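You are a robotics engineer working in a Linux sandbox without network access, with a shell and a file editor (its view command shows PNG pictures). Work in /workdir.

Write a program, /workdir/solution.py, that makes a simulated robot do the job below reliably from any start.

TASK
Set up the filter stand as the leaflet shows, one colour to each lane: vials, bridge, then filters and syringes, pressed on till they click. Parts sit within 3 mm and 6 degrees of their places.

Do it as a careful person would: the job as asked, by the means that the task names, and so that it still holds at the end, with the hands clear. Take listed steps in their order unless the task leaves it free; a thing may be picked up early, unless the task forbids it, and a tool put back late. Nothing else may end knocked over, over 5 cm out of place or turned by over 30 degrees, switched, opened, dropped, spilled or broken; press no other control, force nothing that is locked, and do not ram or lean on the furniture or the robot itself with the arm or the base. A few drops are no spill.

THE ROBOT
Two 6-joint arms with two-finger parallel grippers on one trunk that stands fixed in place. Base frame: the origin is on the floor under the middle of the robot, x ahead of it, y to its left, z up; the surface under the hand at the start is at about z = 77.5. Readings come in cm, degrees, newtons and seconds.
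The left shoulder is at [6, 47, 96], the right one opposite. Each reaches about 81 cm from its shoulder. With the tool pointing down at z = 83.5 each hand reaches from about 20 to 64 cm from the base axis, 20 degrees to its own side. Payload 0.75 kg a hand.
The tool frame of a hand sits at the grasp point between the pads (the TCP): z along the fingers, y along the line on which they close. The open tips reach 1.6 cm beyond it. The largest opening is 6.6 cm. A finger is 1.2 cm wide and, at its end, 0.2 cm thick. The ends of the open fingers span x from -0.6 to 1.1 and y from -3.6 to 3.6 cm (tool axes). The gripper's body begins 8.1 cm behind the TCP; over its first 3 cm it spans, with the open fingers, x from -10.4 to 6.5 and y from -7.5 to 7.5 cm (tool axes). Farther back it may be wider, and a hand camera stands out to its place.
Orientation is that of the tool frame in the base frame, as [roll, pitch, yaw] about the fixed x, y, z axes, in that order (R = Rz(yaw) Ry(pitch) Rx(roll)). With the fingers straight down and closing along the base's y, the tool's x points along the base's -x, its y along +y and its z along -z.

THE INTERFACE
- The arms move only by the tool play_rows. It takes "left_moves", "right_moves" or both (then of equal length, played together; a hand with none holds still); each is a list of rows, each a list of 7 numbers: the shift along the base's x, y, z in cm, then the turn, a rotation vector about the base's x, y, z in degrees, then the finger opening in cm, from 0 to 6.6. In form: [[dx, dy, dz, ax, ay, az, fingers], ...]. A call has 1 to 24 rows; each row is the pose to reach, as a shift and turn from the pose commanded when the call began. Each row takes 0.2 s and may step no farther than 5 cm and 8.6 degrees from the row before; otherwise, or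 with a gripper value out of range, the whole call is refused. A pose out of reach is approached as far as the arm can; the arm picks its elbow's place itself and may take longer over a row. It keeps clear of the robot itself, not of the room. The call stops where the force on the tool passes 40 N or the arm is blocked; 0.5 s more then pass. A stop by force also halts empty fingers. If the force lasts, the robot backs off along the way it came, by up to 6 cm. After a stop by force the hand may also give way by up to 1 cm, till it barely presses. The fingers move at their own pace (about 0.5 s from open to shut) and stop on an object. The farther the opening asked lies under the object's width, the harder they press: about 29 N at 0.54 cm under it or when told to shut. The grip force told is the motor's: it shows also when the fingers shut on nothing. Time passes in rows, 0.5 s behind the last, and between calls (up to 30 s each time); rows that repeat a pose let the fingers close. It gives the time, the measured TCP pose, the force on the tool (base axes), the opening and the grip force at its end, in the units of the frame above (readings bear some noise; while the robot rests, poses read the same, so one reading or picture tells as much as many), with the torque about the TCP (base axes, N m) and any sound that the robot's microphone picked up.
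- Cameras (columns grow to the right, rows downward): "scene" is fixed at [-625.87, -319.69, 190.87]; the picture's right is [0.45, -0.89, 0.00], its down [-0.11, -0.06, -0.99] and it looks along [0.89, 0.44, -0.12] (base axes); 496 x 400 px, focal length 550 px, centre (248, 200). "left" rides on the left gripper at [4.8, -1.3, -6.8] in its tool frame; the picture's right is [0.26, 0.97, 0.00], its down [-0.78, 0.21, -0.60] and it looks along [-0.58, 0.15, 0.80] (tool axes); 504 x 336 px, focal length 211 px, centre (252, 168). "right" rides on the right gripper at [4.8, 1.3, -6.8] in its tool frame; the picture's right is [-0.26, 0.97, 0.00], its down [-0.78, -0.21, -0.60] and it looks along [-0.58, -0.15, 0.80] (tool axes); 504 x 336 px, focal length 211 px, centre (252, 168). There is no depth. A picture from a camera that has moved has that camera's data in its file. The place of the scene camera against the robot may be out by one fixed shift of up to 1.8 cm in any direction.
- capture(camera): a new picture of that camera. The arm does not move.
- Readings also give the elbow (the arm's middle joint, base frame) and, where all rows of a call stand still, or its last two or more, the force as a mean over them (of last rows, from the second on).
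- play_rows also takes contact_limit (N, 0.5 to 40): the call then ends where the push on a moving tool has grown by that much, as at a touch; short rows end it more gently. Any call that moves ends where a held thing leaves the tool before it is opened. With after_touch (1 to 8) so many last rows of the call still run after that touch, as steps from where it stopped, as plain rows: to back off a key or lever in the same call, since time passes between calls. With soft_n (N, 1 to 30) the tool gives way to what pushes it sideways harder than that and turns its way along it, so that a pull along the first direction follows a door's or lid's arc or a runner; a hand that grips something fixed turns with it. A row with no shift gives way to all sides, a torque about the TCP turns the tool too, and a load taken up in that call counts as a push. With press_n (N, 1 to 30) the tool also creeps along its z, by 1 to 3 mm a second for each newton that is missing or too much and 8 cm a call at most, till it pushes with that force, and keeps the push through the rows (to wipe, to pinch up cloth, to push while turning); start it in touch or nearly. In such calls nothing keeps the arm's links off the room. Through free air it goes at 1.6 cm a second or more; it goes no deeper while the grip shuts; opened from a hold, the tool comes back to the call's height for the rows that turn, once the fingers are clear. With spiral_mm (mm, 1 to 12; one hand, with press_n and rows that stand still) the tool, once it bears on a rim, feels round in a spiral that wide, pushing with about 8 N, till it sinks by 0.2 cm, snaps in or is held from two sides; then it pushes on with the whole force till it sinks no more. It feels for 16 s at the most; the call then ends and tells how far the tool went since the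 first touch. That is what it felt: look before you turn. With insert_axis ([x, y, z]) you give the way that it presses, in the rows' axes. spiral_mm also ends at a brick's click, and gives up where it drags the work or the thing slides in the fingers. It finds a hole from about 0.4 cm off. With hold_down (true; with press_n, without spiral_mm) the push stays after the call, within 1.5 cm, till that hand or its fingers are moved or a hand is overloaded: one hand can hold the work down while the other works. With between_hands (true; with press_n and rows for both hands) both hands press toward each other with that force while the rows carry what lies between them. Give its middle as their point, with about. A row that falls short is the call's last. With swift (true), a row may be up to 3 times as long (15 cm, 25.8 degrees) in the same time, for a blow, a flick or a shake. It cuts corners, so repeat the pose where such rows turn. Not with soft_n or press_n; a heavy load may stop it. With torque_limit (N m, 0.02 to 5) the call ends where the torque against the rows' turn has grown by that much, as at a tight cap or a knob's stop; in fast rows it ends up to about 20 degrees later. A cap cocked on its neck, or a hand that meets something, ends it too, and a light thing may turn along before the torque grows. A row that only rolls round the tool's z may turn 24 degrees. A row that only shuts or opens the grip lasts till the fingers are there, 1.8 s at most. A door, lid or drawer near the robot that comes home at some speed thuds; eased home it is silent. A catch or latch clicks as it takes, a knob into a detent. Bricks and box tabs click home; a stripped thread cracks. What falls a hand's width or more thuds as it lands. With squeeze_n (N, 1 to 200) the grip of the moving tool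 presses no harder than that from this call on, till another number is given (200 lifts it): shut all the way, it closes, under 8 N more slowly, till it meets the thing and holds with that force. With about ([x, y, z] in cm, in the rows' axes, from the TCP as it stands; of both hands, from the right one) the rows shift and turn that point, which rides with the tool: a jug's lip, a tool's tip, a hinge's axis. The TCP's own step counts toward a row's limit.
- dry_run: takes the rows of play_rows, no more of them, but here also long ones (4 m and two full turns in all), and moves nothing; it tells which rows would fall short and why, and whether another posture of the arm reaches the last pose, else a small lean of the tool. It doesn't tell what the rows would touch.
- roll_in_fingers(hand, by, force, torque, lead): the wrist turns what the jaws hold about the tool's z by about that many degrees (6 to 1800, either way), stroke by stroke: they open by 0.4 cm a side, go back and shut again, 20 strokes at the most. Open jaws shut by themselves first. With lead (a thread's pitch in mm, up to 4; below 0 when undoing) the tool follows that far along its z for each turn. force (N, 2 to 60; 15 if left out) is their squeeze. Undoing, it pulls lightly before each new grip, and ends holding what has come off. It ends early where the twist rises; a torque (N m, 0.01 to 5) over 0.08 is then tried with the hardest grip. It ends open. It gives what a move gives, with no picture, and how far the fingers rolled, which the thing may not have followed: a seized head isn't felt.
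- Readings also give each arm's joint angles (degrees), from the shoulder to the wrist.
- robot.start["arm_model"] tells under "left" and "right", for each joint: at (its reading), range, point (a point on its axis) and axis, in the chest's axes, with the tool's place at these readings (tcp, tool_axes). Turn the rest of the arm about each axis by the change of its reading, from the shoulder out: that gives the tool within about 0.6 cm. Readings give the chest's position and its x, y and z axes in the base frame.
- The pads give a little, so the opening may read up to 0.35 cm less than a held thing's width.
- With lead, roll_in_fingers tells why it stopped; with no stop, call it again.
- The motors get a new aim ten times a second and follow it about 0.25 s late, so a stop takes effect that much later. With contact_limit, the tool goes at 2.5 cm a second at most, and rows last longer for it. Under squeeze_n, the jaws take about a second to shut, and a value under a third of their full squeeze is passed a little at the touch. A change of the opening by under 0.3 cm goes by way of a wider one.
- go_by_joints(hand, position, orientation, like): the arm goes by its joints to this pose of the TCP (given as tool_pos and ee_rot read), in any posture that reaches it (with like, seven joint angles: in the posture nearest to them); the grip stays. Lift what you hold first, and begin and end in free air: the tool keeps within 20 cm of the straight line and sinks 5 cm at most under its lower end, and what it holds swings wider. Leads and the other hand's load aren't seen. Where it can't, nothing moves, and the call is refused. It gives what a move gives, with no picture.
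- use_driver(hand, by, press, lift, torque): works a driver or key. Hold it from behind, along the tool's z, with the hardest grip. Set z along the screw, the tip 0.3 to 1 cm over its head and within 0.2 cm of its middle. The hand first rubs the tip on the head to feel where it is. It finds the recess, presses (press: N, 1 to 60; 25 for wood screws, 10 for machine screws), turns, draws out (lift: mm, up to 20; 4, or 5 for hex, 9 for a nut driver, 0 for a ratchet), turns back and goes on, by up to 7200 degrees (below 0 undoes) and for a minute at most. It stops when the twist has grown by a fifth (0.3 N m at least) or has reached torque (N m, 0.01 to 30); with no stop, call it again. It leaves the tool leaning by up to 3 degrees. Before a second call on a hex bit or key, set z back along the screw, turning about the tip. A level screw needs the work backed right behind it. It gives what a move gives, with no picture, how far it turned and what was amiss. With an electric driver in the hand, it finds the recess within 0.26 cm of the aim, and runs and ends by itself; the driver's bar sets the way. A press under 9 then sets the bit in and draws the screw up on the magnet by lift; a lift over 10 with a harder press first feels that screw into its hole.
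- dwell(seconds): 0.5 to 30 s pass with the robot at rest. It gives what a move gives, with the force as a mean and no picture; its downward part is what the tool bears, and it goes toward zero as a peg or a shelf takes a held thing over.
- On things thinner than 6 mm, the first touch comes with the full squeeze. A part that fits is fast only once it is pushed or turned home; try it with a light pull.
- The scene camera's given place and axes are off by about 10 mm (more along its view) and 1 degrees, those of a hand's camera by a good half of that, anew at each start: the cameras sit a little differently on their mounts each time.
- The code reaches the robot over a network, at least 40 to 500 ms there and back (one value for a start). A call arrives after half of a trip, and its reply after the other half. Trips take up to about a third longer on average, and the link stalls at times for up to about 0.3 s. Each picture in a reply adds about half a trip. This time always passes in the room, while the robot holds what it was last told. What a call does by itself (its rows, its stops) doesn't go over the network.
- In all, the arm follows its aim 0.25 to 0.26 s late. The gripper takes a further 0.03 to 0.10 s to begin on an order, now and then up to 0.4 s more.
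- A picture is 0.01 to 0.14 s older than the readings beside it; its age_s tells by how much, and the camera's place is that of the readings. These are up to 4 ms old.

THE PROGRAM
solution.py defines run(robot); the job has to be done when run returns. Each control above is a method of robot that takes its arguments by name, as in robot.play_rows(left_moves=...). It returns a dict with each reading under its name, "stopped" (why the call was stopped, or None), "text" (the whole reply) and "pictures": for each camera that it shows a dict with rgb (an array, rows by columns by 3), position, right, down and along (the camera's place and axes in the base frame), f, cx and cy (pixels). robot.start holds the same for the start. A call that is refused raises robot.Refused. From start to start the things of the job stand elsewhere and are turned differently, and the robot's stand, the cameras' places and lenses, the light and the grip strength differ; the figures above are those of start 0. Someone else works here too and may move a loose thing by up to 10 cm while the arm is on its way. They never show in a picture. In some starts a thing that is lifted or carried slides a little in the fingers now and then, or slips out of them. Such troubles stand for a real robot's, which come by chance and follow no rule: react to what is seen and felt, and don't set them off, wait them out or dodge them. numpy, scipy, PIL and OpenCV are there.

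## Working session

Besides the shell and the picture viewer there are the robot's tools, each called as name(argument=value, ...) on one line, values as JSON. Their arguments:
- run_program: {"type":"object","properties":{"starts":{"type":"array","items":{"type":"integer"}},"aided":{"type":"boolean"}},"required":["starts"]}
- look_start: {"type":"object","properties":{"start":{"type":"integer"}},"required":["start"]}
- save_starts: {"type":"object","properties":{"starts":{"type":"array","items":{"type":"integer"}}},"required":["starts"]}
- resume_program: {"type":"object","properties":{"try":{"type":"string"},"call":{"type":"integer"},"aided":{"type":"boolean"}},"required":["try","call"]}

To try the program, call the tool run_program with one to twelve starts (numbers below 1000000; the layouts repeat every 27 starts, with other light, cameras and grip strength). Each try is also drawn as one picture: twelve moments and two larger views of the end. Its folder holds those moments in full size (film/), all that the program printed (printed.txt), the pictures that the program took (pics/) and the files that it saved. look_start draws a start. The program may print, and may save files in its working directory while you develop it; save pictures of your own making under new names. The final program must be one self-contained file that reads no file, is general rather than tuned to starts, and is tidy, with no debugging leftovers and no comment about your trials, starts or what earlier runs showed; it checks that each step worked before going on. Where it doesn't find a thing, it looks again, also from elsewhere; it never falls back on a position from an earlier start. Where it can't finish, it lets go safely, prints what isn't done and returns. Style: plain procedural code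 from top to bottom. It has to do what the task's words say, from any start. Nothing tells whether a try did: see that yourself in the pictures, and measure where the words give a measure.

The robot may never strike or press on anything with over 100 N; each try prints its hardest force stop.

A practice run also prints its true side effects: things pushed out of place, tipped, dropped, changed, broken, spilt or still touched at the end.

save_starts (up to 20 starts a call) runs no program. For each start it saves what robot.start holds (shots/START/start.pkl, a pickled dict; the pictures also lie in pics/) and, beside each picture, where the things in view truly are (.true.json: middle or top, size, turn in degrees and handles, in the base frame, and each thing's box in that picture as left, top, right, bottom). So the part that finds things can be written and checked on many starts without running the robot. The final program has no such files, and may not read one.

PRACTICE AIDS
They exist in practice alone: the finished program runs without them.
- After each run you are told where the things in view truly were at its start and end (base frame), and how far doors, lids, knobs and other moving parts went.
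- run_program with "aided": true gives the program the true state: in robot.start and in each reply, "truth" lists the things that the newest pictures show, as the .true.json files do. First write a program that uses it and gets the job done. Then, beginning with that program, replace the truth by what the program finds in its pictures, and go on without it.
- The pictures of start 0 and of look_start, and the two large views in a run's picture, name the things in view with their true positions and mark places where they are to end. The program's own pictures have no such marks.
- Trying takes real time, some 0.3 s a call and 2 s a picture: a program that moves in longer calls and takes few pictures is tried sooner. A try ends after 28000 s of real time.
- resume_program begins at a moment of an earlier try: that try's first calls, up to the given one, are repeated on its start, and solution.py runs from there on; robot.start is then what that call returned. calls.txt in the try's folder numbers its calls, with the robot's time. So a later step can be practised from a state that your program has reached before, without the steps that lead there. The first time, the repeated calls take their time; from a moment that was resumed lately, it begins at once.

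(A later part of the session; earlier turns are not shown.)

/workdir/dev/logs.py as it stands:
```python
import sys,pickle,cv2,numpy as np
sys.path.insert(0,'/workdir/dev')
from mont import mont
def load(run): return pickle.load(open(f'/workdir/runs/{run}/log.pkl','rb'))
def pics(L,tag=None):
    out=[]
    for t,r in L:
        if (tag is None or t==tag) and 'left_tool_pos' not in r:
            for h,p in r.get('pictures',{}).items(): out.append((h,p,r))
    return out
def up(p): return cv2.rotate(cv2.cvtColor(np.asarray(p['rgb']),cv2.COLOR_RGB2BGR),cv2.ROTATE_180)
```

```bash
cd /workdir && cat src/b_shape.py src/c_fit.py
```

```text
# ---------------------------------------------------------------- shapes of the things

COLOURS = ['red', 'yellow', 'green', 'blue']
BRIGHT, DARK = 4, 5
CHANNELS = np.array([[1, -.5, -.5], [.5, .5, -1], [-.5, 1, -.5], [-.6, -.4, 1],
                     [1 / 3, 1 / 3, 1 / 3], [-1 / 3, -1 / 3, -1 / 3]], np.float32)
D = dict(pitch=5.0, slot=5.2, pin=11.3, plate=1.9, sa=12.85, sb=4.83, well=1.46, pw=1.58, py0=-4.28, py1=-2.14,
         deck=2.9, ba=12.63, bb=1.63, bw=1.6, bh=1.39, eye=.42, port=3.6,
         vr=1.42, v0=1.38, v1=4.53, fr=1.61, f0=1.03, f1=2.0, ff=.2, fz=1.94, fw=1.07, f2=2.8,
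         sr=.85, s0=4.92, s1=8.45, rod=.44, s2=9.1, s3=11.92, thumb=.82, s4=12.15,
         ka=10.62, kb=3.22, fb=2.0, yb=4.8)
LANES = (np.arange(4) - 1.5) * D['pitch']
SLOTS = (np.arange(4) - 1.5) * D['slot']


def hull(points):
    """A convex solid: its planes, middle and radius."""
    points = np.array(points, float)
    middle = (points.min(0) + points.max(0)) / 2
    return np.unique(ConvexHull(points).equations.round(6), axis=0), middle, np.linalg.norm(points - middle, axis=1).max()


def box(a, b, z0, z1, x=0.0):
    return hull([[x + i * a, j * b, z] for i in (-1, 1) for j in (-1, 1) for z in (z0, z1)])


def rod(r, z0, z1, x=0.0):
    return hull([[x + r * np.cos(a), r * np.sin(a), z] for a in np.arange(16) * np.pi / 8 for z in (z0, z1)])


SOLIDS = {
    'stand': [box(12.85, 4.85, 0, 1.88)] + [rod(r, 1.9, z, x) for x in (-11.3, 11.3) for r, z in ((.75, 7.2), (.4, 10.1))],
    'bridge': [box(12.6, 1.6, 2.0, 2.88)] + [box(1.3, 1.6, 0, 2.0, x) for x in (-11.3, 11.3)] + [rod(.5, 2.8, 3.6, x) for x in LANES],
    'vial': [rod(1.4, 1.4, 4.5), rod(1.4, 0, 5.7)],
    'filter': [rod(1.57, 1.15, 1.9), rod(.5, 1.8, 2.8), rod(.2, 0, 1.0)],
    'syringe': [rod(.84, 1.0, 8.4), rod(.44, 8.2, 12.0), rod(.8, 12.0, 12.1), rod(1.3, 8.8, 9.05), rod(.2, 0, 1.0)],
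    'filter block': [box(10.6, 3.2, 0, 2.0)],
    'syringe block': [box(10.6, 3.2, 0, 4.8)],
}


def side(a, b, n, inward, channel):
    """Edge samples: points, tangents, the way into the feature, and the colour channel it shows in."""
    a, b = np.array(a, float), np.array(b, float)
    t = .12 + .76 * (np.arange(n) + .5) / n
    return a + t[:, None] * (b - a), np.tile((b - a) / norm(b - a), (n, 1)), np.tile(np.array(inward, float), (n, 1)), np.full(n, channel)


def frame(x0, x1, y0, y1, z, channel, n=6, m=6):
    return [side([x0, y0, z], [x1, y0, z], n, [0, 1, 0], channel), side([x0, y1, z], [x1, y1, z], n, [0, -1, 0], channel),
            side([x0, y0, z], [x0, y1, z], m, [1, 0, 0], channel), side([x1, y0, z], [x1, y1, z], m, [-1, 0, 0], channel)]


def ring(x, z, r, n, channel, way=1):
    a = np.arange(n) * 2 * np.pi / n
    u = np.c_[np.cos(a), np.sin(a), 0 * a]
    return [x, 0, z] + r * u, np.cross(UP, u), -way * u, np.full(n, channel)


def drum(r, z0, z1, channel, eye, n=40, m=8, ends=(0, 1), capped=True):
    """The outline of an upright cylinder, or of a mere sleeve, as seen from eye."""
    out = []
    for end in ends:
        z = (z0, z1)[end]
        P, T, I, K = ring(0, z, r, n, channel)
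        wall = ((P - eye) * I).sum(1) > 0
        cap = capped and (eye[2] > z if end else eye[2] < z)
        I = I if cap else np.tile(UP * (-1 if end else 1), (n, 1))
        out.append([v[wall != cap] for v in (P, T, I, K)])
    d = np.hypot(eye[0], eye[1])
    for s in (-1, 1) if d > 1.05 * r else ():
        a = np.arctan2(eye[1], eye[0]) + s * np.arccos(r / d)
        u = np.array([np.cos(a), np.sin(a), 0])
        out.append(side(r * u + z0 * UP, r * u + z1 * UP, m, -u, channel))
    return out


def rounded(parts, fillet, eye):
    """An outline grown by the radius of its rounded edges."""
    P, T, I, K = (np.concatenate(v) for v in zip(*parts))
    n = np.cross(T, P - eye)
    n *= -np.sign((n * I).sum(1))[:, None] / np.linalg.norm(n, axis=1, keepdims=True)
    return [(P + fillet * n, T, -n, K)]


def slab(a, b, z, eye):
    """The outline of a white block on the dark table."""
    out = []
    for u, v in (([a, 0, 0], [0, b, 0]), ([-a, 0, 0], [0, b, 0]), ([0, b, 0], [a, 0, 0]), ([0, -b, 0], [a, 0, 0])):
        u, v = np.array(u), np.array(v)
        near = (eye - u) @ u > 0
        lift = 0 if near else z
        out.append(side(u - v + lift * UP, u + v + lift * UP, int(2.5 * norm(v)), UP if near else -u / norm(u), BRIGHT))
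    return out


def outline(kind, colour, eye):
    if kind == 'stand':
        parts = frame(-D['sa'], D['sa'], -D['sb'], D['sb'], D['plate'], BRIGHT, 24, 10)
        for k, x in enumerate(LANES):
            parts += frame(x - D['pw'], x + D['pw'], D['py0'], D['py1'], D['plate'] + .04, k)
            parts.append(ring(x, D['plate'], D['well'], 20, DARK))
    elif kind == 'bridge':
        parts = frame(-D['ba'], D['ba'], -D['bb'], D['bb'], D['deck'], BRIGHT, 24, 4)
        parts += [ring(x, D['deck'], D['eye'], 12, DARK) for x in (-D['pin'], D['pin'])]
        for k, x in enumerate(LANES):
            parts += frame(x - D['bw'], x + D['bw'], -D['bh'], D['bh'], D['deck'] + .02, k)
    elif kind == 'vial':
        parts = drum(D['vr'], D['v0'], D['v1'], colour, eye, 48, 12, capped=False)
    elif kind == 'filter':
        parts = rounded(drum(D['fr'] - D['ff'], D['f0'] + D['ff'], D['f1'] - D['ff'], colour, eye, 56, 3), D['ff'], eye)
        if eye[2] > D['f1'] + .15 * np.hypot(eye[0], eye[1]):
            parts.append(ring(0, D['fz'], D['fw'], 24, colour, -1))
    elif kind == 'syringe':
        parts = drum(D['sr'], D['s0'], D['s1'], colour, eye, 24, 14, (0, 1) if eye[2] < D['s1'] else (0,), False)
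        parts += drum(D['rod'], D['s2'], D['s3'], colour, eye, 0, 10, ())
        parts += drum(D['thumb'], D['s3'], D['s4'], colour, eye, 28, 1)
    else:
        parts = slab(D['ka'], D['kb'], D['fb'] if kind == 'filter block' else D['yb'], eye)
    return [np.concatenate(v) for v in zip(*parts)]


def finger_corners(opening, s, back):
    """Inner and outer corners of one finger, so far behind its end, in the jaw frame."""
    y = opening / 2
    return np.array([[x, s * (y + w), 1.51 - back] for x in (-.249 - .357 * back, .74 + .202 * back)
                     for w in (.007 + .099 * back, .192 + .436 * back)])


def finger_outline(opening):
    parts = []
    for s in (-1, 1):
        tip, mid, far = (finger_corners(opening, s, back) for back in (0, 4.2, 5.5))
        if opening > 2.5:
            parts += [side(tip[0], far[0], 24, [.3, s, 0], DARK), side(tip[0], tip[2], 8, [0, s, -1], DARK)]
        parts.append(side(tip[3], mid[3], 24, [-1, 0, -.2], DARK))
    return [np.concatenate(v) for v in zip(*parts)]


def hidden(eye, points, solids, slack):
    """Which points lie behind one of the solids, these grown by slack."""
    out = np.zeros(len(points), bool)
    rays = points - eye
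    length = (rays ** 2).sum(1)
    for planes, middle, radius in solids:
        t = np.clip(rays @ (middle - eye) / length, 0, 1)
        near = np.flatnonzero(((eye + t[:, None] * rays - middle) ** 2).sum(1) < (radius + max(slack, 0)) ** 2)
        if len(near):
            gap = planes[:, :3] @ eye + planes[:, 3] - slack
            rate = rays[near] @ planes[:, :3].T
            t = -gap / np.where(abs(rate) < 1e-9, 1e-9, rate)
            enter = np.where(rate <= -1e-9, t, 0).max(1)
            leave = np.where(rate > -1e-9, t, 1).min(1)
            out[near] |= np.maximum(enter, 0) < np.minimum(leave, 1 - .25 / np.sqrt(length[near]))
    return out


# ---------------------------------------------------------------- fitting shapes to pictures

def project(Y, lens):
    return Y[:, :2] / np.maximum(Y[:, 2:], .3) * lens[0] + lens[1:]


def in_picture(u, depth, margin=4):
    return (depth > 1) & (u[:, 0] > margin) & (u[:, 0] < 503 - margin) & (u[:, 1] > margin) & (u[:, 1] < 335 - margin)


def edge_normals(edges, t, R, lens):
    P, T, I = (v @ R.T for v in edges[:3])
    P = P + t
    u = project(P, lens)
    along, inward = project(P + .01 * T, lens) - u, project(P + .01 * I, lens) - u
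    n = np.c_[along[:, 1], -along[:, 0]]
    n /= np.linalg.norm(n, axis=1, keepdims=True) + 1e-12
    return P, u, n * -np.sign((n * inward).sum(1))[:, None]


def edge_offsets(img, u, n, channel, width):
    """How far out along each normal the feature's edge really lies (px), and its strength."""
    s = np.arange(-width - 1.5, width + 1.51, .5)
    at = (u[:, None] + n[:, None] * s[None, :, None]).astype(np.float32)
    across = np.c_[-n[:, 1], n[:, 0]].astype(np.float32)
    profile = sum(cv2.remap(img, at[..., 0] + k * across[:, :1], at[..., 1] + k * across[:, 1:], cv2.INTER_CUBIC,
                            borderMode=cv2.BORDER_REPLICATE) for k in (-.7, 0, .7)) / 3
    v = np.einsum('nsk,nk->ns', profile, CHANNELS[channel])
    drop = (v[:, :-4] + 2 * v[:, 1:-3] - 2 * v[:, 3:-1] - v[:, 4:]) / 4
    s = s[2:-2]
    j = np.argmax((drop * np.exp(-.5 * (s / (width + .5)) ** 2))[:, 1:-1], 1) + 1
    k = np.arange(len(j))
    a, b, c = drop[k, j - 1], drop[k, j], drop[k, j + 1]
    return s[j] + .5 * np.clip(.5 * (a - c) / np.minimum(a - 2 * b + c, -1e-6), -1, 1), np.where((b >= a) & (b >= c), b, 0)


def pose_gap(a, b):
    """The shift (cm) and turn (degrees) from pose a to pose b, in a's axes."""
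    return np.r_[(b[0] - a[0]) @ a[1], np.degrees(cv2.Rodrigues(a[1].T @ b[1])[0].ravel())]


def nudge(a, d):
    return a[0] + a[1] @ d[:3], a[1] @ turn(d[3:])


def compose(a, b):
    return a[0] + a[1] @ b[0], a[1] @ b[1]


def invert(a):
    return -a[0] @ a[1], a[1].T


def spread(rel, shift, angle):
    """Covariance of a thing's pose in a camera that is itself unsure by shift and angle."""
    eye = invert(rel)[0]
    A = np.eye(6)
    A[:3, 3:] = np.radians(np.cross(eye, EYE).T)
    return A @ np.diag(np.r_[[shift] * 3, [angle] * 3] ** 2) @ A.T


def fit(pic, edges_at, rel, cov, widths, prior=None):
    """Moves the pose rel (thing in camera) till the edges lie on the picture's. Gives None if too little shows."""
    prior = rel if prior is None else prior
    firm = np.linalg.inv(cov)
    for step, width in enumerate(widths):
        if step in (0, len(widths) // 2):
            edges = edges_at(rel)
            if len(edges[0]) < 12:
                return None
        P, u, n = edge_normals(edges, *rel, pic['lens'])
        seen = in_picture(u, P[:, 2])
        off, strength = edge_offsets(pic['img'], u, n, edges[3], width)
        w = (seen & (strength > pic['faint'])) / (1 + (off / (.3 * width)) ** 2) ** 2
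        z = np.maximum(P[:, 2:], .3)
        g = (np.c_[n, -(n * P[:, :2]).sum(1, keepdims=True) / z] * pic['lens'][0] / z) @ rel[1]
        J = np.c_[g, np.radians(np.cross(edges[0], g))]
        w = w / max(.45, .3 * width) ** 2
        info, pull = J.T @ (J * w[:, None]), J.T @ (w * off)
        last = rel
        rel = nudge(rel, np.linalg.solve(info + firm, pull - firm @ pose_gap(prior, rel)))
    good = seen & (strength > pic['faint']) & (abs(off) < .9)
    if seen.sum() < 12:
        return None
    tinted = seen & (edges[3] < BRIGHT)
    return dict(rel=rel, at=nudge(last, np.linalg.solve(info + 1e-2 * np.eye(6), pull)), info=info, count=int(good.sum()),
                share=good.sum() / seen.sum(), tinted=(good & tinted).sum() / max(1, tinted.sum()))
```

```bash
cd /workdir && cat dev/x_base.py dev/x_vis.py dev/x7.py
```

```text
import pickle, time
np.set_printoptions(precision=2, suppress=True, linewidth=200)
LOG = []
G = {}
C1 = pickle.load(open('/workdir/dev/c1.pkl', 'rb'))
def pose(r, h):
    return np.array(r[h + '_tool_pos'], float), Rot.from_euler('xyz', r[h + '_ee_rot'], degrees=True).as_matrix()
def keep(tag, r):
    r = dict(r)
    if 'left_tool_pos' in r:
        G['r'] = {k: v for k, v in r.items() if k not in ('pictures', 'truth', 'text')}
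        for h in SIDE:
            G[h]['q'] = joints(h, *pose(r, h))
    r['G'] = pickle.loads(pickle.dumps(G))
    LOG.append((tag, r))
    return r
def begin(robot, run='006_start1', resume=None):
    global RB
    RB = robot
    if resume:
        L = pickle.load(open(f'/workdir/runs/{resume[0]}/log.pkl', 'rb'))
        G.update([r for t, r in L if r['G']['n'] == resume[1]][-1]['G'])
    else:
        G['n'] = 0
        for h in SIDE:
            G[h] = dict(cmd=pose(robot.start, h), op=6.6, lead=np.zeros(6), **C1[run, h])
    keep('start', robot.start)
def call(name, tag='', **kw):
    t = time.time(); r = dict(getattr(RB, name)(**kw)); G['n'] += 1; r['call'] = (name, kw); r['real'] = time.time() - t
    return r
def now(h):
    return true_pose(h, G[h]['q'], G[h]['cal'])
def rows(h, qs, tag='', **kw):
    A = G[h]; p0, R0 = A['cmd']; P = [chain(h, q)[:2] for q in qs]
    rr = [[float(v) for v in (*(p - p0), *unturn(R @ R0.T), A['op'])] for p, R in P]
    r = call('play_rows', **{h + '_moves': rr}, **kw)
    A['cmd'] = P[-1]
    if r['stopped']:
        print(tag, 'STOPPED', r['stopped']); A['cmd'] = pose(r, h)
    return keep(tag, r)
def qcmd(h):
    return joints(h, *G[h]['cmd'])
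def byjoints(h, p, R, tag=''):
    q = aim(h, np.array(p, float), R, G[h]['cal']); a, A = chain(h, q)[:2]
    e = Rot.from_matrix(A).as_euler('xyz', degrees=True)
    r = call('go_by_joints', hand=h, position=[float(v) for v in a], orientation=[float(v) for v in e], like=[float(v) for v in (*q[:2], 0, *q[2:])])
    G[h]['cmd'] = (a, A); q0 = G[h]['q']; r = keep(tag, r)
    print(G['n'], tag, 'byjoints t', r['time_s'], 'real %.1f' % r['real'], r['stopped'], 'dq', G[h]['q'] - q, 'moved', q - q0)
    return r
def cap(h, tag=''):
    return keep(tag, call('capture', camera=h))
def save():
    pickle.dump(LOG, open('log.pkl', 'wb'))
def edges(h, q):
    p, R, P, X = chain(h, q); r = np.hypot(*(p - 12 * R[:, 2] - P[0])[:2])
    lo = np.array([-.2, -.15 + .02 * (r - 33), -.1, -.25, -.25, -.25]); hi = np.array([.2, 1.5 + .066 * (r - 33), .8, .25, .25, .25])
    return (lo + hi) / 2, (hi - lo) / 2
def line(h, p, R=None, step=2.0, tag='', hold=1, gain=1.0, start=None, quiet=False, **kw):
    A = G[h]; p0, R0 = now(h); p = np.array(p, float); R = R0 if R is None else R
    rv = unturn(R @ R0.T); n = max(1, int(np.ceil(max(norm(p - p0) / step, norm(rv) / 5))))
    q = A['q']; qs = []; sag, band = edges(h, q); lead = np.clip((qcmd(h) - q + sag) / band, -1, 1)
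    for k in range(1, n + 1):
        q1 = aim(h, p0 + (p - p0) * k / n, turn(rv * k / n) @ R0, A['cal'])
        lead = np.clip(lead + (q1 - q) / .06, -1, 1); q = q1; sag, band = edges(h, q)
        qs.append(q - sag + gain * lead * band)
    if norm(chain(h, qs[0])[0] - A['cmd'][0]) > 4.5 or norm(unturn(chain(h, qs[0])[1] @ A['cmd'][1].T)) > 8: qs.insert(0, (qs[0] + qcmd(h)) / 2)
    qs += [qs[-1]] * hold; q0 = A['q']
    for i in range(0, len(qs), 24):
        r = rows(h, qs[i:i + 24], tag, **kw)
        if r['stopped']: break
    a, B = now(h)
    if not quiet: print(G['n'], tag, 't', r['time_s'], 'err', a - p, unturn(B @ R.T), 'q-qc', A['q'] - qcmd(h), 'F', r[h + '_wrist_force'], extra(r))
    return r
def extra(r):
    return [l for l in r['text'].split('\n') if not l.startswith(('left_', 'right_', 'chest', 'time_s')) and 'joints allow' not in l]
def settle(h, p, R, tag='', tol=.06, n=4):
    for k in range(n):
        e = now(h)[0] - p
        if norm(e[:2]) < tol and abs(e[2]) < .25: break
        line(h, p, R, tag=tag + ' settle', gain=.8, quiet=True)
    print(G['n'], tag, 'settled', k, now(h)[0] - p, unturn(now(h)[1] @ R.T))
def grip(h, op, tag='', **kw):
    G[h]['op'] = op; q = G[h]['q']; r = rows(h, [qcmd(h)] * 3, tag, **kw)
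    print(G['n'], tag, 'grip', r[h + '_opening'], r[h + '_finger_force'], extra(r)); return r
def pick(h, c, az, tilt, op, depth=.6, tag='', **kw):
    R = tool_rot(az, tilt); p = np.array(c) - R @ [.25, 0, depth]
    G[h]['op'] = op
    byjoints(h, p - 5 * R[:, 2] + [0, 0, 5], R, tag)
    line(h, p - 4 * R[:, 2] + [0, 0, 1.5], R, tag=tag); cap(h, 'pre')
    line(h, p - 1 * R[:, 2] + [0, 0, .6], R, 1., tag=tag); line(h, p, R, .5, tag=tag); settle(h, p, R, tag, .1, 2); cap(h, 'at')
    grip(h, 0., tag, **kw); cap(h, 'shut')
    return p, R
def observe(h, target, az, tilt, dist):
    R = tool_rot(az, tilt); tm, Rm = G[h]['cam']; c = np.array(target) - dist * (R @ Rm)[:, 2] 
    return c - R @ tm, R
def travel(h, p, R, tag='', hold=1):
    A = G[h]; q0 = qcmd(h); q1 = aim(h, np.array(p, float), R, A['cal']); q1 = q1 - edges(h, q1)[0]
    n = 1
    while True:
        P = [chain(h, q0 + (q1 - q0) * k / n)[:2] for k in range(n + 1)]
        if all(norm(a[0] - b[0]) < 4.5 and norm(unturn(a[1] @ b[1].T)) < 8.2 for a, b in zip(P, P[1:])) and abs(q1 - q0).max() / n < 14: break
        n += 1
    qs = [q0 + (q1 - q0) * k / n for k in range(1, n + 1)] + [q1] * hold
    for i in range(0, len(qs), 24):
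        r = rows(h, qs[i:i + 24], tag)
        if r['stopped']: break
    print(G['n'], tag, 'travel', n, 't', r['time_s'], 'real %.1f' % r['real'], 'q-qc', A['q'] - q1, 'q', A['q'], extra(r))
    return r

def mkpic(p,h):
    cal=G[h]; Rc=Rot.from_matrix(np.array([p['right'],p['down'],p['along']]).T).as_matrix(); tg,Rg=cal['given']
    R=Rc@Rg.T; q=joints(h,np.array(p['position'])-R@tg,R); jaw=true_pose(h,q,cal['cal'])
    return dict(rgb=p['rgb'],img=p['rgb'].astype(np.float32),lens=np.array([p['f'],p['cx']-.5,p['cy']-.5]),faint=5,cam=compose(jaw,cal['cam']),jaw=jaw,op=G['r'][h+'_opening'],h=h,q=q)
def visible(pic,kind,colour,rel,others=()):
    eye=invert(rel)[0]; E=outline(kind,colour,eye); bad=hidden(eye,E[0],SOLIDS[kind][:{'vial':1,'syringe':3}.get(kind,9)],-.06)
    for pose,sol,sl in [(pic['jaw'],[hull(np.r_[finger_corners(pic['op'],s,0),finger_corners(pic['op'],s,7.5)]) for s in(-1,1)],.08)]+[(p,SOLIDS[k],.05) for k,p in others]:
        T=compose(compose(invert(pose),pic['cam']),rel); bad|=hidden(T[0]+T[1]@eye,T[0]+E[0]@T[1].T,sol,sl)
    return [v[~bad] for v in E]
def overlay(pic,items,s=2):
    im=cv2.resize(cv2.cvtColor((255*(pic['rgb']/255.)**.8).astype(np.uint8),cv2.COLOR_RGB2BGR),None,fx=s,fy=s,interpolation=cv2.INTER_CUBIC)
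    for E,rel in items:
        for p in project(E[0]@rel[1].T+rel[0],pic['lens']):
            if np.abs(p).max()<2000: cv2.circle(im,(int((p[0]+.5)*s),int((p[1]+.5)*s)),1,(255,0,255),-1)
    return cv2.rotate(im,cv2.ROTATE_180)
def snap(h,tag=''):
    r=cap(h,tag); P=mkpic(r['pictures'][h],h); P['items']=[]; P['n']=G['n']; P['truth']=r.get('truth',[]); return P
def locate(P,kind,colour,guess,sig,others=(),widths=(9,7,5,4,3,2,2,1.5,1.5)):
    rel=compose(invert(P['cam']),guess); cov=np.diag(np.array(sig,float)**2)
    f=fit(P,lambda r:visible(P,kind,colour,r,others),rel,cov,widths)
    if f is None: print('  no fit',kind); return guess
    P['items'].append((visible(P,kind,colour,f['rel'],others),f['rel'])); cv2.imwrite('o%03d.png'%P['n'],overlay(P,P['items']))
    w=compose(P['cam'],f['rel']); print('  fit',kind,f['count'],'%.2f'%f['share'],'pos',w[0],'d',w[0]-guess[0],unturn(w[1]@guess[1].T),'sd',np.sqrt(np.diag(np.linalg.inv(f['info']+np.linalg.inv(cov)))))
    return w
def inhand(P,kind,colour,guess,sig=(.3,.3,.3,3,3,.01)):
    w=locate(P,kind,colour,compose(P['jaw'],guess),sig); return compose(invert(P['jaw']),w)
def truth(r,name,near):
    T=[x for x in r.get('truth',[]) if name in x['name']]
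    if T:
        x=min(T,key=lambda x:norm(np.array(x['centre'][:2])-near[:2])); return name,x['centre'],x['yaw'],x['tilt']
def grasp(h,kind,colour,pose,z,az,tilt,op,depth,sig=(.3,.3,.1,.3,.3,.01),x=0,**kw):
    R=tool_rot(az,tilt); at=lambda pose:pose[0]+pose[1]@[x,0,z]-R@[.25,0,depth]; p=at(pose); G[h]['op']=op
    travel(h,p-5*R[:,2]+[0,0,7],R); line(h,p-4*R[:,2]+[0,0,2],R,hold=2)
    P=snap(h,'pre'); pose=locate(P,kind,colour,pose,sig); p=at(pose)
    line(h,p-1*R[:,2]+[0,0,.6],R,1.); line(h,p,R,.5); settle(h,p,R,'',.1,3)
    grip(h,0.,**kw); G['hold']=compose(invert(now(h)),pose); p=now(h)[0]
    line(h,p+[0,0,8],R,tag='lift',hold=2); P=snap(h,'held'); G['hold']=inhand(P,kind,colour,G['hold'],(.3,.3,.3,3,3,.01 if kind!='bridge' else 2)); print(truth(LOG[-1][1],kind,p))
    return pose
def jaw_for(target,az,tilt,free=True):
    H=G['hold']; R=tool_rot(az,tilt); up=(R@H[1])[:,2]; v=np.cross(up,UP); R=turn(np.degrees(v))@R
    if not free: R=target[1]@H[1].T
    return target[0]-R@H[0],R
def part(h): return compose(now(h),G['hold'])
def run(robot):
    begin(robot,resume=('011_start5',87))
    try:
        h='right'; B=G['B']; up=lambda S,z,x=2.5,y=0:(S[0]+S[1]@[x,y,z],S[1])
        for off in (.45,.35,.28,.21,.14):
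            p,R=jaw_for(up(B,4.6,2.56-off*.7,off*.7),35,25); line(h,p+[0,0,.7],R,1,quiet=True); line(h,p-[0,0,.6],R,.4,quiet=True); settle(h,p-[0,0,.6],R,tol=.05,n=4)
            for z in (3.4,2.9,2.4):
                p,R=jaw_for(up(B,z,2.56-off*.7,off*.7),35,25); r=line(h,p,R,.15,quiet=True); print(off,z,'   in bridge',compose(invert(B),part(h))[0],truth(r,'filter',p), r.get('heard'),r[h+'_wrist_force'])
                if r.get('heard'): break
            if r.get('heard'): break
        print(repr(r['heard']))
        p,R=now(h)
        for dz in (.3,.6,1.,1.5,2,3):
            r=line(h,p+[0,0,dz],R,.3,'pull'); print('   in bridge',compose(invert(B),part(h))[0],truth(r,'filter',p),truth(r,'bridge',p), r.get('heard'))
    finally:
        save()
```

View /workdir/start0/pics/000_left.png

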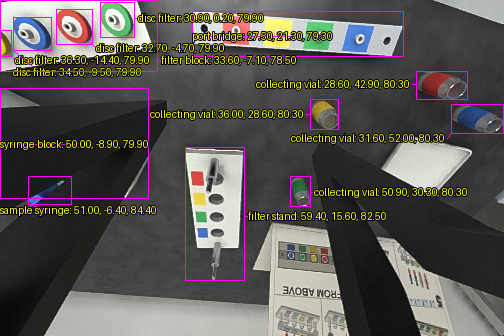

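```bash
cd /workdir && ls runs/* | head -150; cat runs/012_start5/printed.txt | tail -40; cat dev/x4.py dev/x5.py dev/x6.py; cat dev/dims.py dev/v_base.py
```

```text
runs/002_start1:
pics

runs/004_start0:
calls.txt
film
film.png
log.pkl
pics
printed.txt
solution.py

runs/005_start0:
calls.txt
film
film.png
log.pkl
pics
printed.txt
solution.py

runs/006_start1:
calls.txt
film
film.png
log.pkl
pics
printed.txt
solution.py

runs/006_start5:
calls.txt
film
film.png
log.pkl
pics
printed.txt
solution.py

runs/007_start1:
calls.txt
film
film.png
log.pkl
pics
printed.txt
solution.py

runs/008_start1:
calls.txt
film
film.png
log.pkl
pics
printed.txt
solution.py

runs/009_start1:
calls.txt
film
film.png
log.pkl
pics
printed.txt
solution.py

runs/010_start5:
calls.txt
film
film.png
log.pkl
o003.png
o011.png
o014.png
o027.png
o034.png
o042.png
o046.png
pics
printed.txt
solution.py

runs/011_start5:
calls.txt
film
film.png
log.pkl
o073.png
o079.png
o082.png
o085.png
pics
printed.txt
solution.py

runs/012_start5:
calls.txt
film
film.png
log.pkl
o108.png
pics
printed.txt
solution.py

runs/013_start5:
calls.txt
film
film.png
log.pkl
pics
printed.txt
solution.py
88  t 124.8 err [ 0.03 -0.12 -0.12] [ 0.02  0.09 -0.2 ] q-qc [ 0.09  0.23  0.16  0.17  0.07 -0.13] F [0.1, 2.7, 4.0] []
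94  settled 5 [0.02 0.03 0.07] [ 0.02 -0.03 -0.01]
96 z 3.7 t 132.6 err [ 0.01 -0.06 -0.06] [-0.06 -0.12  0.04] q-qc [ 0.07  0.19  0.16  0.07  0.03 -0.2 ] F [1.3, 3.7, 5.7] []
   in bridge [2.56 0.02 3.64] ('filter', [45.3, -4.4, 89.5], -55.0, 3) []
97 z 3.4 t 133.8 err [-0.03 -0.04  0.19] [ 0.18  0.11 -0.39] q-qc [ 0.02  0.02  0.1  -0.18  0.44  0.11] F [-2.3, -2.7, 4.3] []
   in bridge [ 2.54 -0.03  3.59] ('filter', [45.3, -4.4, 89.5], -56.0, 2) []
98 z 3.1 t 135.4 err [-0.07 -0.09 -0.05] [-0.28 -0.04  0.02] q-qc [ 0.05  0.18  0.11 -0.03  0.33  0.39] F [-0.9, -0.8, 8.0] ['heard: snap']
   in bridge [ 2.61 -0.06  3.05] ('filter', [45.2, -4.4, 88.9], -55.0, 2) ['heard']
100 z 2.8 t 136.7 err [-0.05 -0.08  0.24] [ 0.01  0.17 -0.1 ] q-qc [ 0.15 -0.02 -0.13 -0.04  0.66  0.15] F [-2.8, -1.2, 12.8] []
   in bridge [ 2.59 -0.05  3.04] ('filter', [45.2, -4.4, 88.9], -55.0, 2) []
101 z 2.4 t 138.5 err [-0.03 -0.08  0.62] [ 0.1   0.02 -0.34] q-qc [-0.01 -0.33 -0.32  0.3   1.03 -0.05] F [-4.5, -4.1, 14.5] []
   in bridge [ 2.58 -0.02  3.02] ('filter', [45.2, -4.4, 88.9], -55.0, 2) []
103 z 2.0 t 140.8 err [-0.01 -0.07  1.  ] [ 0.3  -0.59 -0.24] q-qc [ 0.07 -0.84  0.01 -0.19  0.7   0.59] F [-12.1, -15.8, 13.2] []
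   in bridge [2.56 0.02 3.  ] ('filter', [45.2, -4.4, 88.9], -55.0, 1) []
104 z 1.5 t 143.8 err [ 0.03 -0.1   1.47] [ 0.75 -0.29 -0.27] q-qc [ 0.06 -1.27 -0.19  0.16  1.1   0.07] F [-9.3, -7.7, 21.7] []
   in bridge [2.56 0.05 2.97] ('filter', [45.2, -4.4, 88.9], -55.0, 0) []
105 z 1.0 t 147.4 err [ 0.05 -0.07  1.95] [ 0.95 -0.76 -0.3 ] q-qc [-0.26 -1.78 -0.13  0.31  1.12 -0.17] F [-13.8, -15.7, 23.5] []
   in bridge [2.52 0.09 2.95] ('filter', [45.3, -4.4, 88.9], -55.0, 0) []
106 z 0.5 t 151.6 err [ 0.07 -0.08  2.45] [ 1.08 -1.28 -0.38] q-qc [-0.16 -2.35  0.03 -0.2   1.16  0.22] F [-14.3, -17.5, 24.0] []
   in bridge [2.52 0.13 2.95] ('filter', [45.3, -4.4, 88.9], -55.0, 0) []
  fit filter 42 0.60 pos [45.33 -4.52 87.58] d [-0.06 -0.04  0.07] [-1.34  0.95 -0.01] sd [0.03 0.03 0.02 0.45 0.54 0.01]
def run(robot):
    begin(robot,'006_start5')
    try:
        h='left'; S=(np.array([45.5,-2,77.5]),rz(-97))
        grasp(h,'vial',3,(np.array([34.7,14.3,77.5]),EYE),4.3,-50,35,4.8,.3)
        up=lambda S,z,x=7.5:(S[0]+S[1]@[x,0,z],S[1])
        p,R=jaw_for(up(S,12),-45,35); travel(h,p,R)
        p,R=jaw_for(up(S,4.5),-45,35); line(h,p,R,hold=2)
        P=snap(h,'hover'); G['hold']=inhand(P,'vial',3,G['hold']); S=locate(P,'stand',0,S,(.3,.3,.2,.4,.4,1),[('vial',part(h))])
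        p,R=jaw_for(up(S,2.6),-45,35); line(h,p,R,.5); settle(h,p,R)
        for z in (2.2,1.8,1.4,1.0,.6,.2,-.2):
            p,R=jaw_for(up(S,z),-45,35); r=line(h,p,R,.2,'z %.1f'%z); print('   vial in stand',compose(invert(S),part(h))[0],truth(r,'vial',p))
        P=snap(h,'in'); inhand(P,'vial',3,G['hold'])
        r=grip(h,4.); print(truth(r,'vial',p)); p,R=now(h); line(h,p-2*R[:,2]+[0,0,7],R); P=snap(h,'after'); locate(P,'vial',3,up(S,.6),(.3,.3,.5,2,2,.01),[('stand',S)]);locate(P,'stand',0,S,(.3,.3,.2,.4,.4,1),[('vial',up(S,.6))]); print(truth(LOG[-1][1],'vial',p))
        travel(h,[30,25,105],tool_rot(-45,20))
        h='right'; B=(np.array([32.3,-7.4,77.5]),rz(-90))
        grasp(h,'bridge',0,B,2.4,90,20,5.2,.1,(.3,.3,.1,.3,.3,1))
        p,R=jaw_for(up(S,14,0),83,20,False); line(h,[*now(h)[0][:2],p[2]]); travel(h,p,R)
        p,R=jaw_for(up(S,11.5,0),83,20,False); line(h,p,R,hold=2)
        P=snap(h,'hover'); G['hold']=inhand(P,'bridge',0,G['hold'],(.3,.3,.3,2,2,2)); S=locate(P,'stand',0,S,(.4,.4,.2,.4,.4,1),[('bridge',part(h)),('vial',up(S,.6))])
        G['S']=S; p,R=jaw_for(up(S,10.7,0),83,20,False); line(h,p,R,.4); settle(h,p,R)
        a,A=observe('left',S[0]+[0,0,9],-40,40,20); travel('left',a,A,hold=2); snap('left','side')
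    finally:
        save()
def run(robot):
    begin(robot,resume=('010_start5',53))
    try:
        h='right'; S=G['S']; up=lambda S,z,x=7.5:(S[0]+S[1]@[x,0,z],S[1])
        p,R=jaw_for(up(S,14,0),83,20,False); line(h,p,R); byjoints(h,p+[0,0,.5],R)
        p,R=jaw_for(up(S,10.7,0),83,20,False); line(h,p,R,1); settle(h,p,R)
        for z in (9.7,8.7,7.7,7.0,6.3,5.5):
            p,R=jaw_for(up(S,z,0),83,20,False); r=line(h,p,R,.3,'z %.1f'%z); print('   in stand',compose(invert(S),part(h))[0],truth(r,'bridge',p),truth(r,'stand',p))
        snap('left','side')
        r=grip(h,4.6); p,R=now(h); r=line(h,p+[0,0,8],R); print(truth(r,'bridge',p))
        P=snap('left','side'); print(truth(LOG[-1][1],'bridge',p))
        travel('left',[30,25,105],tool_rot(-45,20))
        travel(h,[32,-20,100],tool_rot(0,10))
        grasp(h,'filter',2,(np.array([40.9,-28.4,78.5]),EYE),2.0,-37,25,4.3,.6)
        line(h,now(h)[0]+[0,0,9])
        B=up(S,7.0,0)
        p,R=jaw_for((B[0]+B[1]@[2.5,0,0]+[-4,-4,8],B[1]),35,25); travel(h,p,R,hold=2)
        P=snap(h,'look'); G['hold']=inhand(P,'filter',2,G['hold']); B=locate(P,'bridge',0,B,(.3,.3,.5,.4,.4,1),[('filter',part(h))])
        p,R=jaw_for(up(B,5.5,2.5),35,25); line(h,p+[0,0,2],R); line(h,p,R,hold=2)
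        P=snap(h,'hover'); G['hold']=inhand(P,'filter',2,G['hold']); B=locate(P,'bridge',0,B,(.2,.2,.2,.3,.3,.5),[('filter',part(h))]); G['B']=B
        a,A=observe('left',B[0]+B[1]@[2.5,0,4],-50,50,15); travel('left',a,A,hold=2); snap('left','side')
    finally:
        save()
def run(robot):
    begin(robot,resume=('011_start5',87))
    try:
        h='right'; B=G['B']; up=lambda S,z,x=2.5,y=0:(S[0]+S[1]@[x,y,z],S[1])
        p,R=jaw_for(up(B,4.1),35,25); line(h,p,R,.4); settle(h,p,R,tol=.04,n=6); snap('left','side')
        for z in (3.7,3.4,3.1,2.8,2.4,2.0,1.5,1.0,.5):
            p,R=jaw_for(up(B,z),35,25); r=line(h,p,R,.15,'z %.1f'%z); print('   in bridge',compose(invert(B),part(h))[0],truth(r,'filter',p), [k for k in r if 'sound' in k or 'hear' in k])
            if z in(3.1,2.4): snap('left','side')
        snap('left','side'); P=snap(h,'in'); inhand(P,'filter',2,G['hold'])
    finally:
        save()
from v_base import *
PICS=[]
for run,use in (('006_start1',None),('009_start1',(3,5,7,9,11,13,15,17,19,21,30,32,34,36,38))):
    for t,r in load(run)[1:]:
        if 'left_tool_pos' in r or (use is None and t!='cal') or (use and r['G']['n'] not in use): continue
        for h,p in r['pictures'].items():
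            P=mkpic(p,h,C1['006_start1',h],6.6); P['n']=r['G']['n'] if use else 0; P['cam0']=P['cam']; PICS.append(P)
TH=[('vial',0,[65.2,-8.85,77.5],0),('vial',2,[63.85,10.05,77.5],0),('vial',3,[34.55,2.3,77.5],0),
 ('filter',2,[43.8,-23.2,78.5],0),('filter',0,[42.2,-28.1,78.5],0),('filter',3,[40.5,-33,78.5],0),('filter',1,[38.9,-37.9,78.5],0),
 ('syringe',2,[60.8,-23.4,78.3],0),('syringe',3,[58.5,-28,78.3],0),('syringe',1,[56.1,-32.6,78.3],0),('syringe',0,[53.7,-37.3,78.3],0),
 ('filter block',0,[41.4,-30.6,77.5],-109),('syringe block',0,[57.3,-30.3,77.5],-117),('stand',0,[52.9,-1.4,77.5],-89),('bridge',0,[40.9,-3.4,77.5],91)]
pose=[(np.array(t[2],float),rz(t[3])) for t in TH]; pose0=list(pose)
FREE={'vial':['vr','v0','v1'],'filter':['fr','f0','f1','fw','ff','fz'],'syringe':['sr','s0','s1','rod','s3','thumb','s4'],'filter block':['ka','kb','fb'],'syringe block':['ka','kb','yb'],'stand':['plate','sa','sb','well'],'bridge':['deck','ba','bb','eye','bh']}
names=sorted(set(sum(FREE.values(),[]))); N=len(names)+3*len(TH)
for it,W in enumerate((10,8,6,5,4,3,3,2,2,2,2,1.5,1.5,1.5,1.5,1.5,1.5,1.5)):
    H=np.eye(N)*1e-1; g=np.zeros(N); keep=[]; rs={}
    if it<3: H[:len(names),:len(names)]+=1e6*np.eye(len(names))
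    for i in range(len(TH)):
        k=len(names)+3*i; w=np.array([1/.04,1/.04,1/.4])**2; H[k:k+3,k:k+3]+=np.diag(w); g[k:k+3]-=w*np.r_[(pose[i][0]-pose0[i][0])[:2],unturn(pose[i][1]@pose0[i][1].T)[2]]
    for P in PICS:
        JJ=[];JP=[];OO=[];WW=[]; P['items']=[]
        for i,t in enumerate(TH):
            kind=t[0]; rel=compose(invert(P['cam']),pose[i])
            if norm(rel[0])>38: continue
            E=visible(P,kind,t[1],rel,[(u[0],pose[j]) for j,u in enumerate(TH) if j!=i and norm(pose[j][0]-pose[i][0])<25])
            if len(E[0])<12: continue
            X,u,n=edge_normals(E,*rel,P['lens']); off,st=edge_offsets(P['img'],u,n,E[3],W); ok=in_picture(u,X[:,2])&(st>5)
            if ok.sum()<12: continue
            w=ok/(1+(off/(.3*W))**2)**2/.45**2; rs.setdefault(kind,[]).extend(off[ok]); eye=invert(rel)[0]; E0=outline(kind,t[1],eye)[0]
            idx=((E0[None]-E[0][:,None])**2).sum(2).argmin(1); J=np.zeros((len(u),N)); f=lambda Y:((project(Y,P['lens'])-u)*n).sum(1)/1e-4
            for name in FREE[kind]:
                D[name]+=1e-4; E1=outline(kind,t[1],eye)[0]; D[name]-=1e-4
                if len(E1)==len(E0): J[:,names.index(name)]=f(E1[idx]@rel[1].T+rel[0])
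            for k in range(2): J[:,len(names)+3*i+k]=f(X+1e-4*P['cam'][1][k])
            J[:,len(names)+3*i+2]=f(E[0]@(rel[1]@rz(1e-4)).T+rel[0])
            JP.append(np.array([f((X-d[:3])@turn(d[3:])) for d in np.eye(6)*1e-4]).T); JJ.append(J);OO.append(off);WW.append(w); P['items'].append((E,rel))
        if not JJ: keep.append(None); continue
        J,Jp,o,w=np.vstack(JJ),np.vstack(JP),np.concatenate(OO),np.concatenate(WW); Pr=np.diag(1/np.array([.3]*3+[.5]*3)**2)
        A=np.linalg.inv(Jp.T@(Jp*w[:,None])+Pr); B=Jp.T@(J*w[:,None]); a=Jp.T@(w*o)-Pr@pose_gap(P['cam0'],P['cam'])
        H+=J.T@(J*w[:,None])-B.T@A@B; g+=J.T@(w*o)-B.T@A@a; keep.append((A,B,a))
    d=np.linalg.solve(H,g)
    for k,name in enumerate(names): D[name]+=d[k]
    for i in range(len(TH)):
        e=d[len(names)+3*i:][:3]; pose[i]=(pose[i][0]+[e[0],e[1],0],rz(e[2])@pose[i][1])
    for P,k in zip(PICS,keep):
        if k: P['cam']=nudge(P['cam'],k[0]@(k[2]-k[1]@d)); P['jaw']=compose(P['cam'],invert(C1['006_start1',P['h']]['cam']))
print({k:(len(v),round(float(np.median(np.abs(v))),3)) for k,v in rs.items()})
print({k:round(float(D[k]),3) for k in names})
for t,p in zip(TH,pose): print(t[0],p[0][:2]-t[2][:2],end='; ')
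print()
for P in PICS:
    if P['n']: print(P['n'],P['cam'][0]-P['cam0'][0],unturn(P['cam'][1]@P['cam0'][1].T))
pickle.dump((PICS,TH,pose),open('dims.pkl','wb'))
S={P['n']:P for P in PICS}
mont([overlay(S[9],S[9]['items'],4,(130,20,504,220)),overlay(S[19],S[19]['items'],4,(130,90,504,290))],'/workdir/view/a.png',1)
import sys,pickle,glob; sys.path.insert(0,'/workdir/dev')
from logs import load, up, mont
for f in ('a_kin','b_shape','c_fit'): exec(open(f'/workdir/src/{f}.py').read())
np.set_printoptions(precision=3, suppress=True, linewidth=200)
C1=pickle.load(open('/workdir/dev/c1.pkl','rb'))
def mkpic(p,h,cal,op):
    Rc=Rot.from_matrix(np.array([p['right'],p['down'],p['along']]).T).as_matrix(); tg,Rg=cal['given']
    R=Rc@Rg.T; q=joints(h,np.array(p['position'])-R@tg,R); jaw=true_pose(h,q,cal['cal'])
    return dict(rgb=p['rgb'],img=p['rgb'].astype(np.float32),lens=np.array([p['f'],p['cx']-.5,p['cy']-.5]),faint=5,cam=compose(jaw,cal['cam']),jaw=jaw,op=op,h=h,q=q)
def visible(pic,kind,colour,rel,others=()):
    eye=invert(rel)[0]; E=outline(kind,colour,eye); bad=hidden(eye,E[0],SOLIDS[kind][:{'vial':1,'syringe':3}.get(kind,9)],-.06)
    for k,pose,sol,sl in [(0,pic['jaw'],[hull(np.r_[finger_corners(pic['op'],s,0),finger_corners(pic['op'],s,7.5)]) for s in(-1,1)],.08)]+[(0,p,SOLIDS[k],.05) for k,p in others]:
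        T=compose(compose(invert(pose),pic['cam']),rel); bad|=hidden(T[0]+T[1]@eye,T[0]+E[0]@T[1].T,sol,sl)
    return [v[~bad] for v in E]
def overlay(pic,items,s=3,crop=None):
    im=cv2.resize(cv2.cvtColor((255*(pic['rgb']/255.)**.8).astype(np.uint8),cv2.COLOR_RGB2BGR),None,fx=s,fy=s,interpolation=cv2.INTER_CUBIC)
    for E,rel in items:
        for p in project(E[0]@rel[1].T+rel[0],pic['lens']):
            if np.abs(p).max()<2000: cv2.circle(im,(int((p[0]+.5)*s),int((p[1]+.5)*s)),1,(255,0,255),-1)
    im=cv2.rotate(im,cv2.ROTATE_180)
    return im if crop is None else im[crop[1]*s:crop[3]*s,crop[0]*s:crop[2]*s]
```

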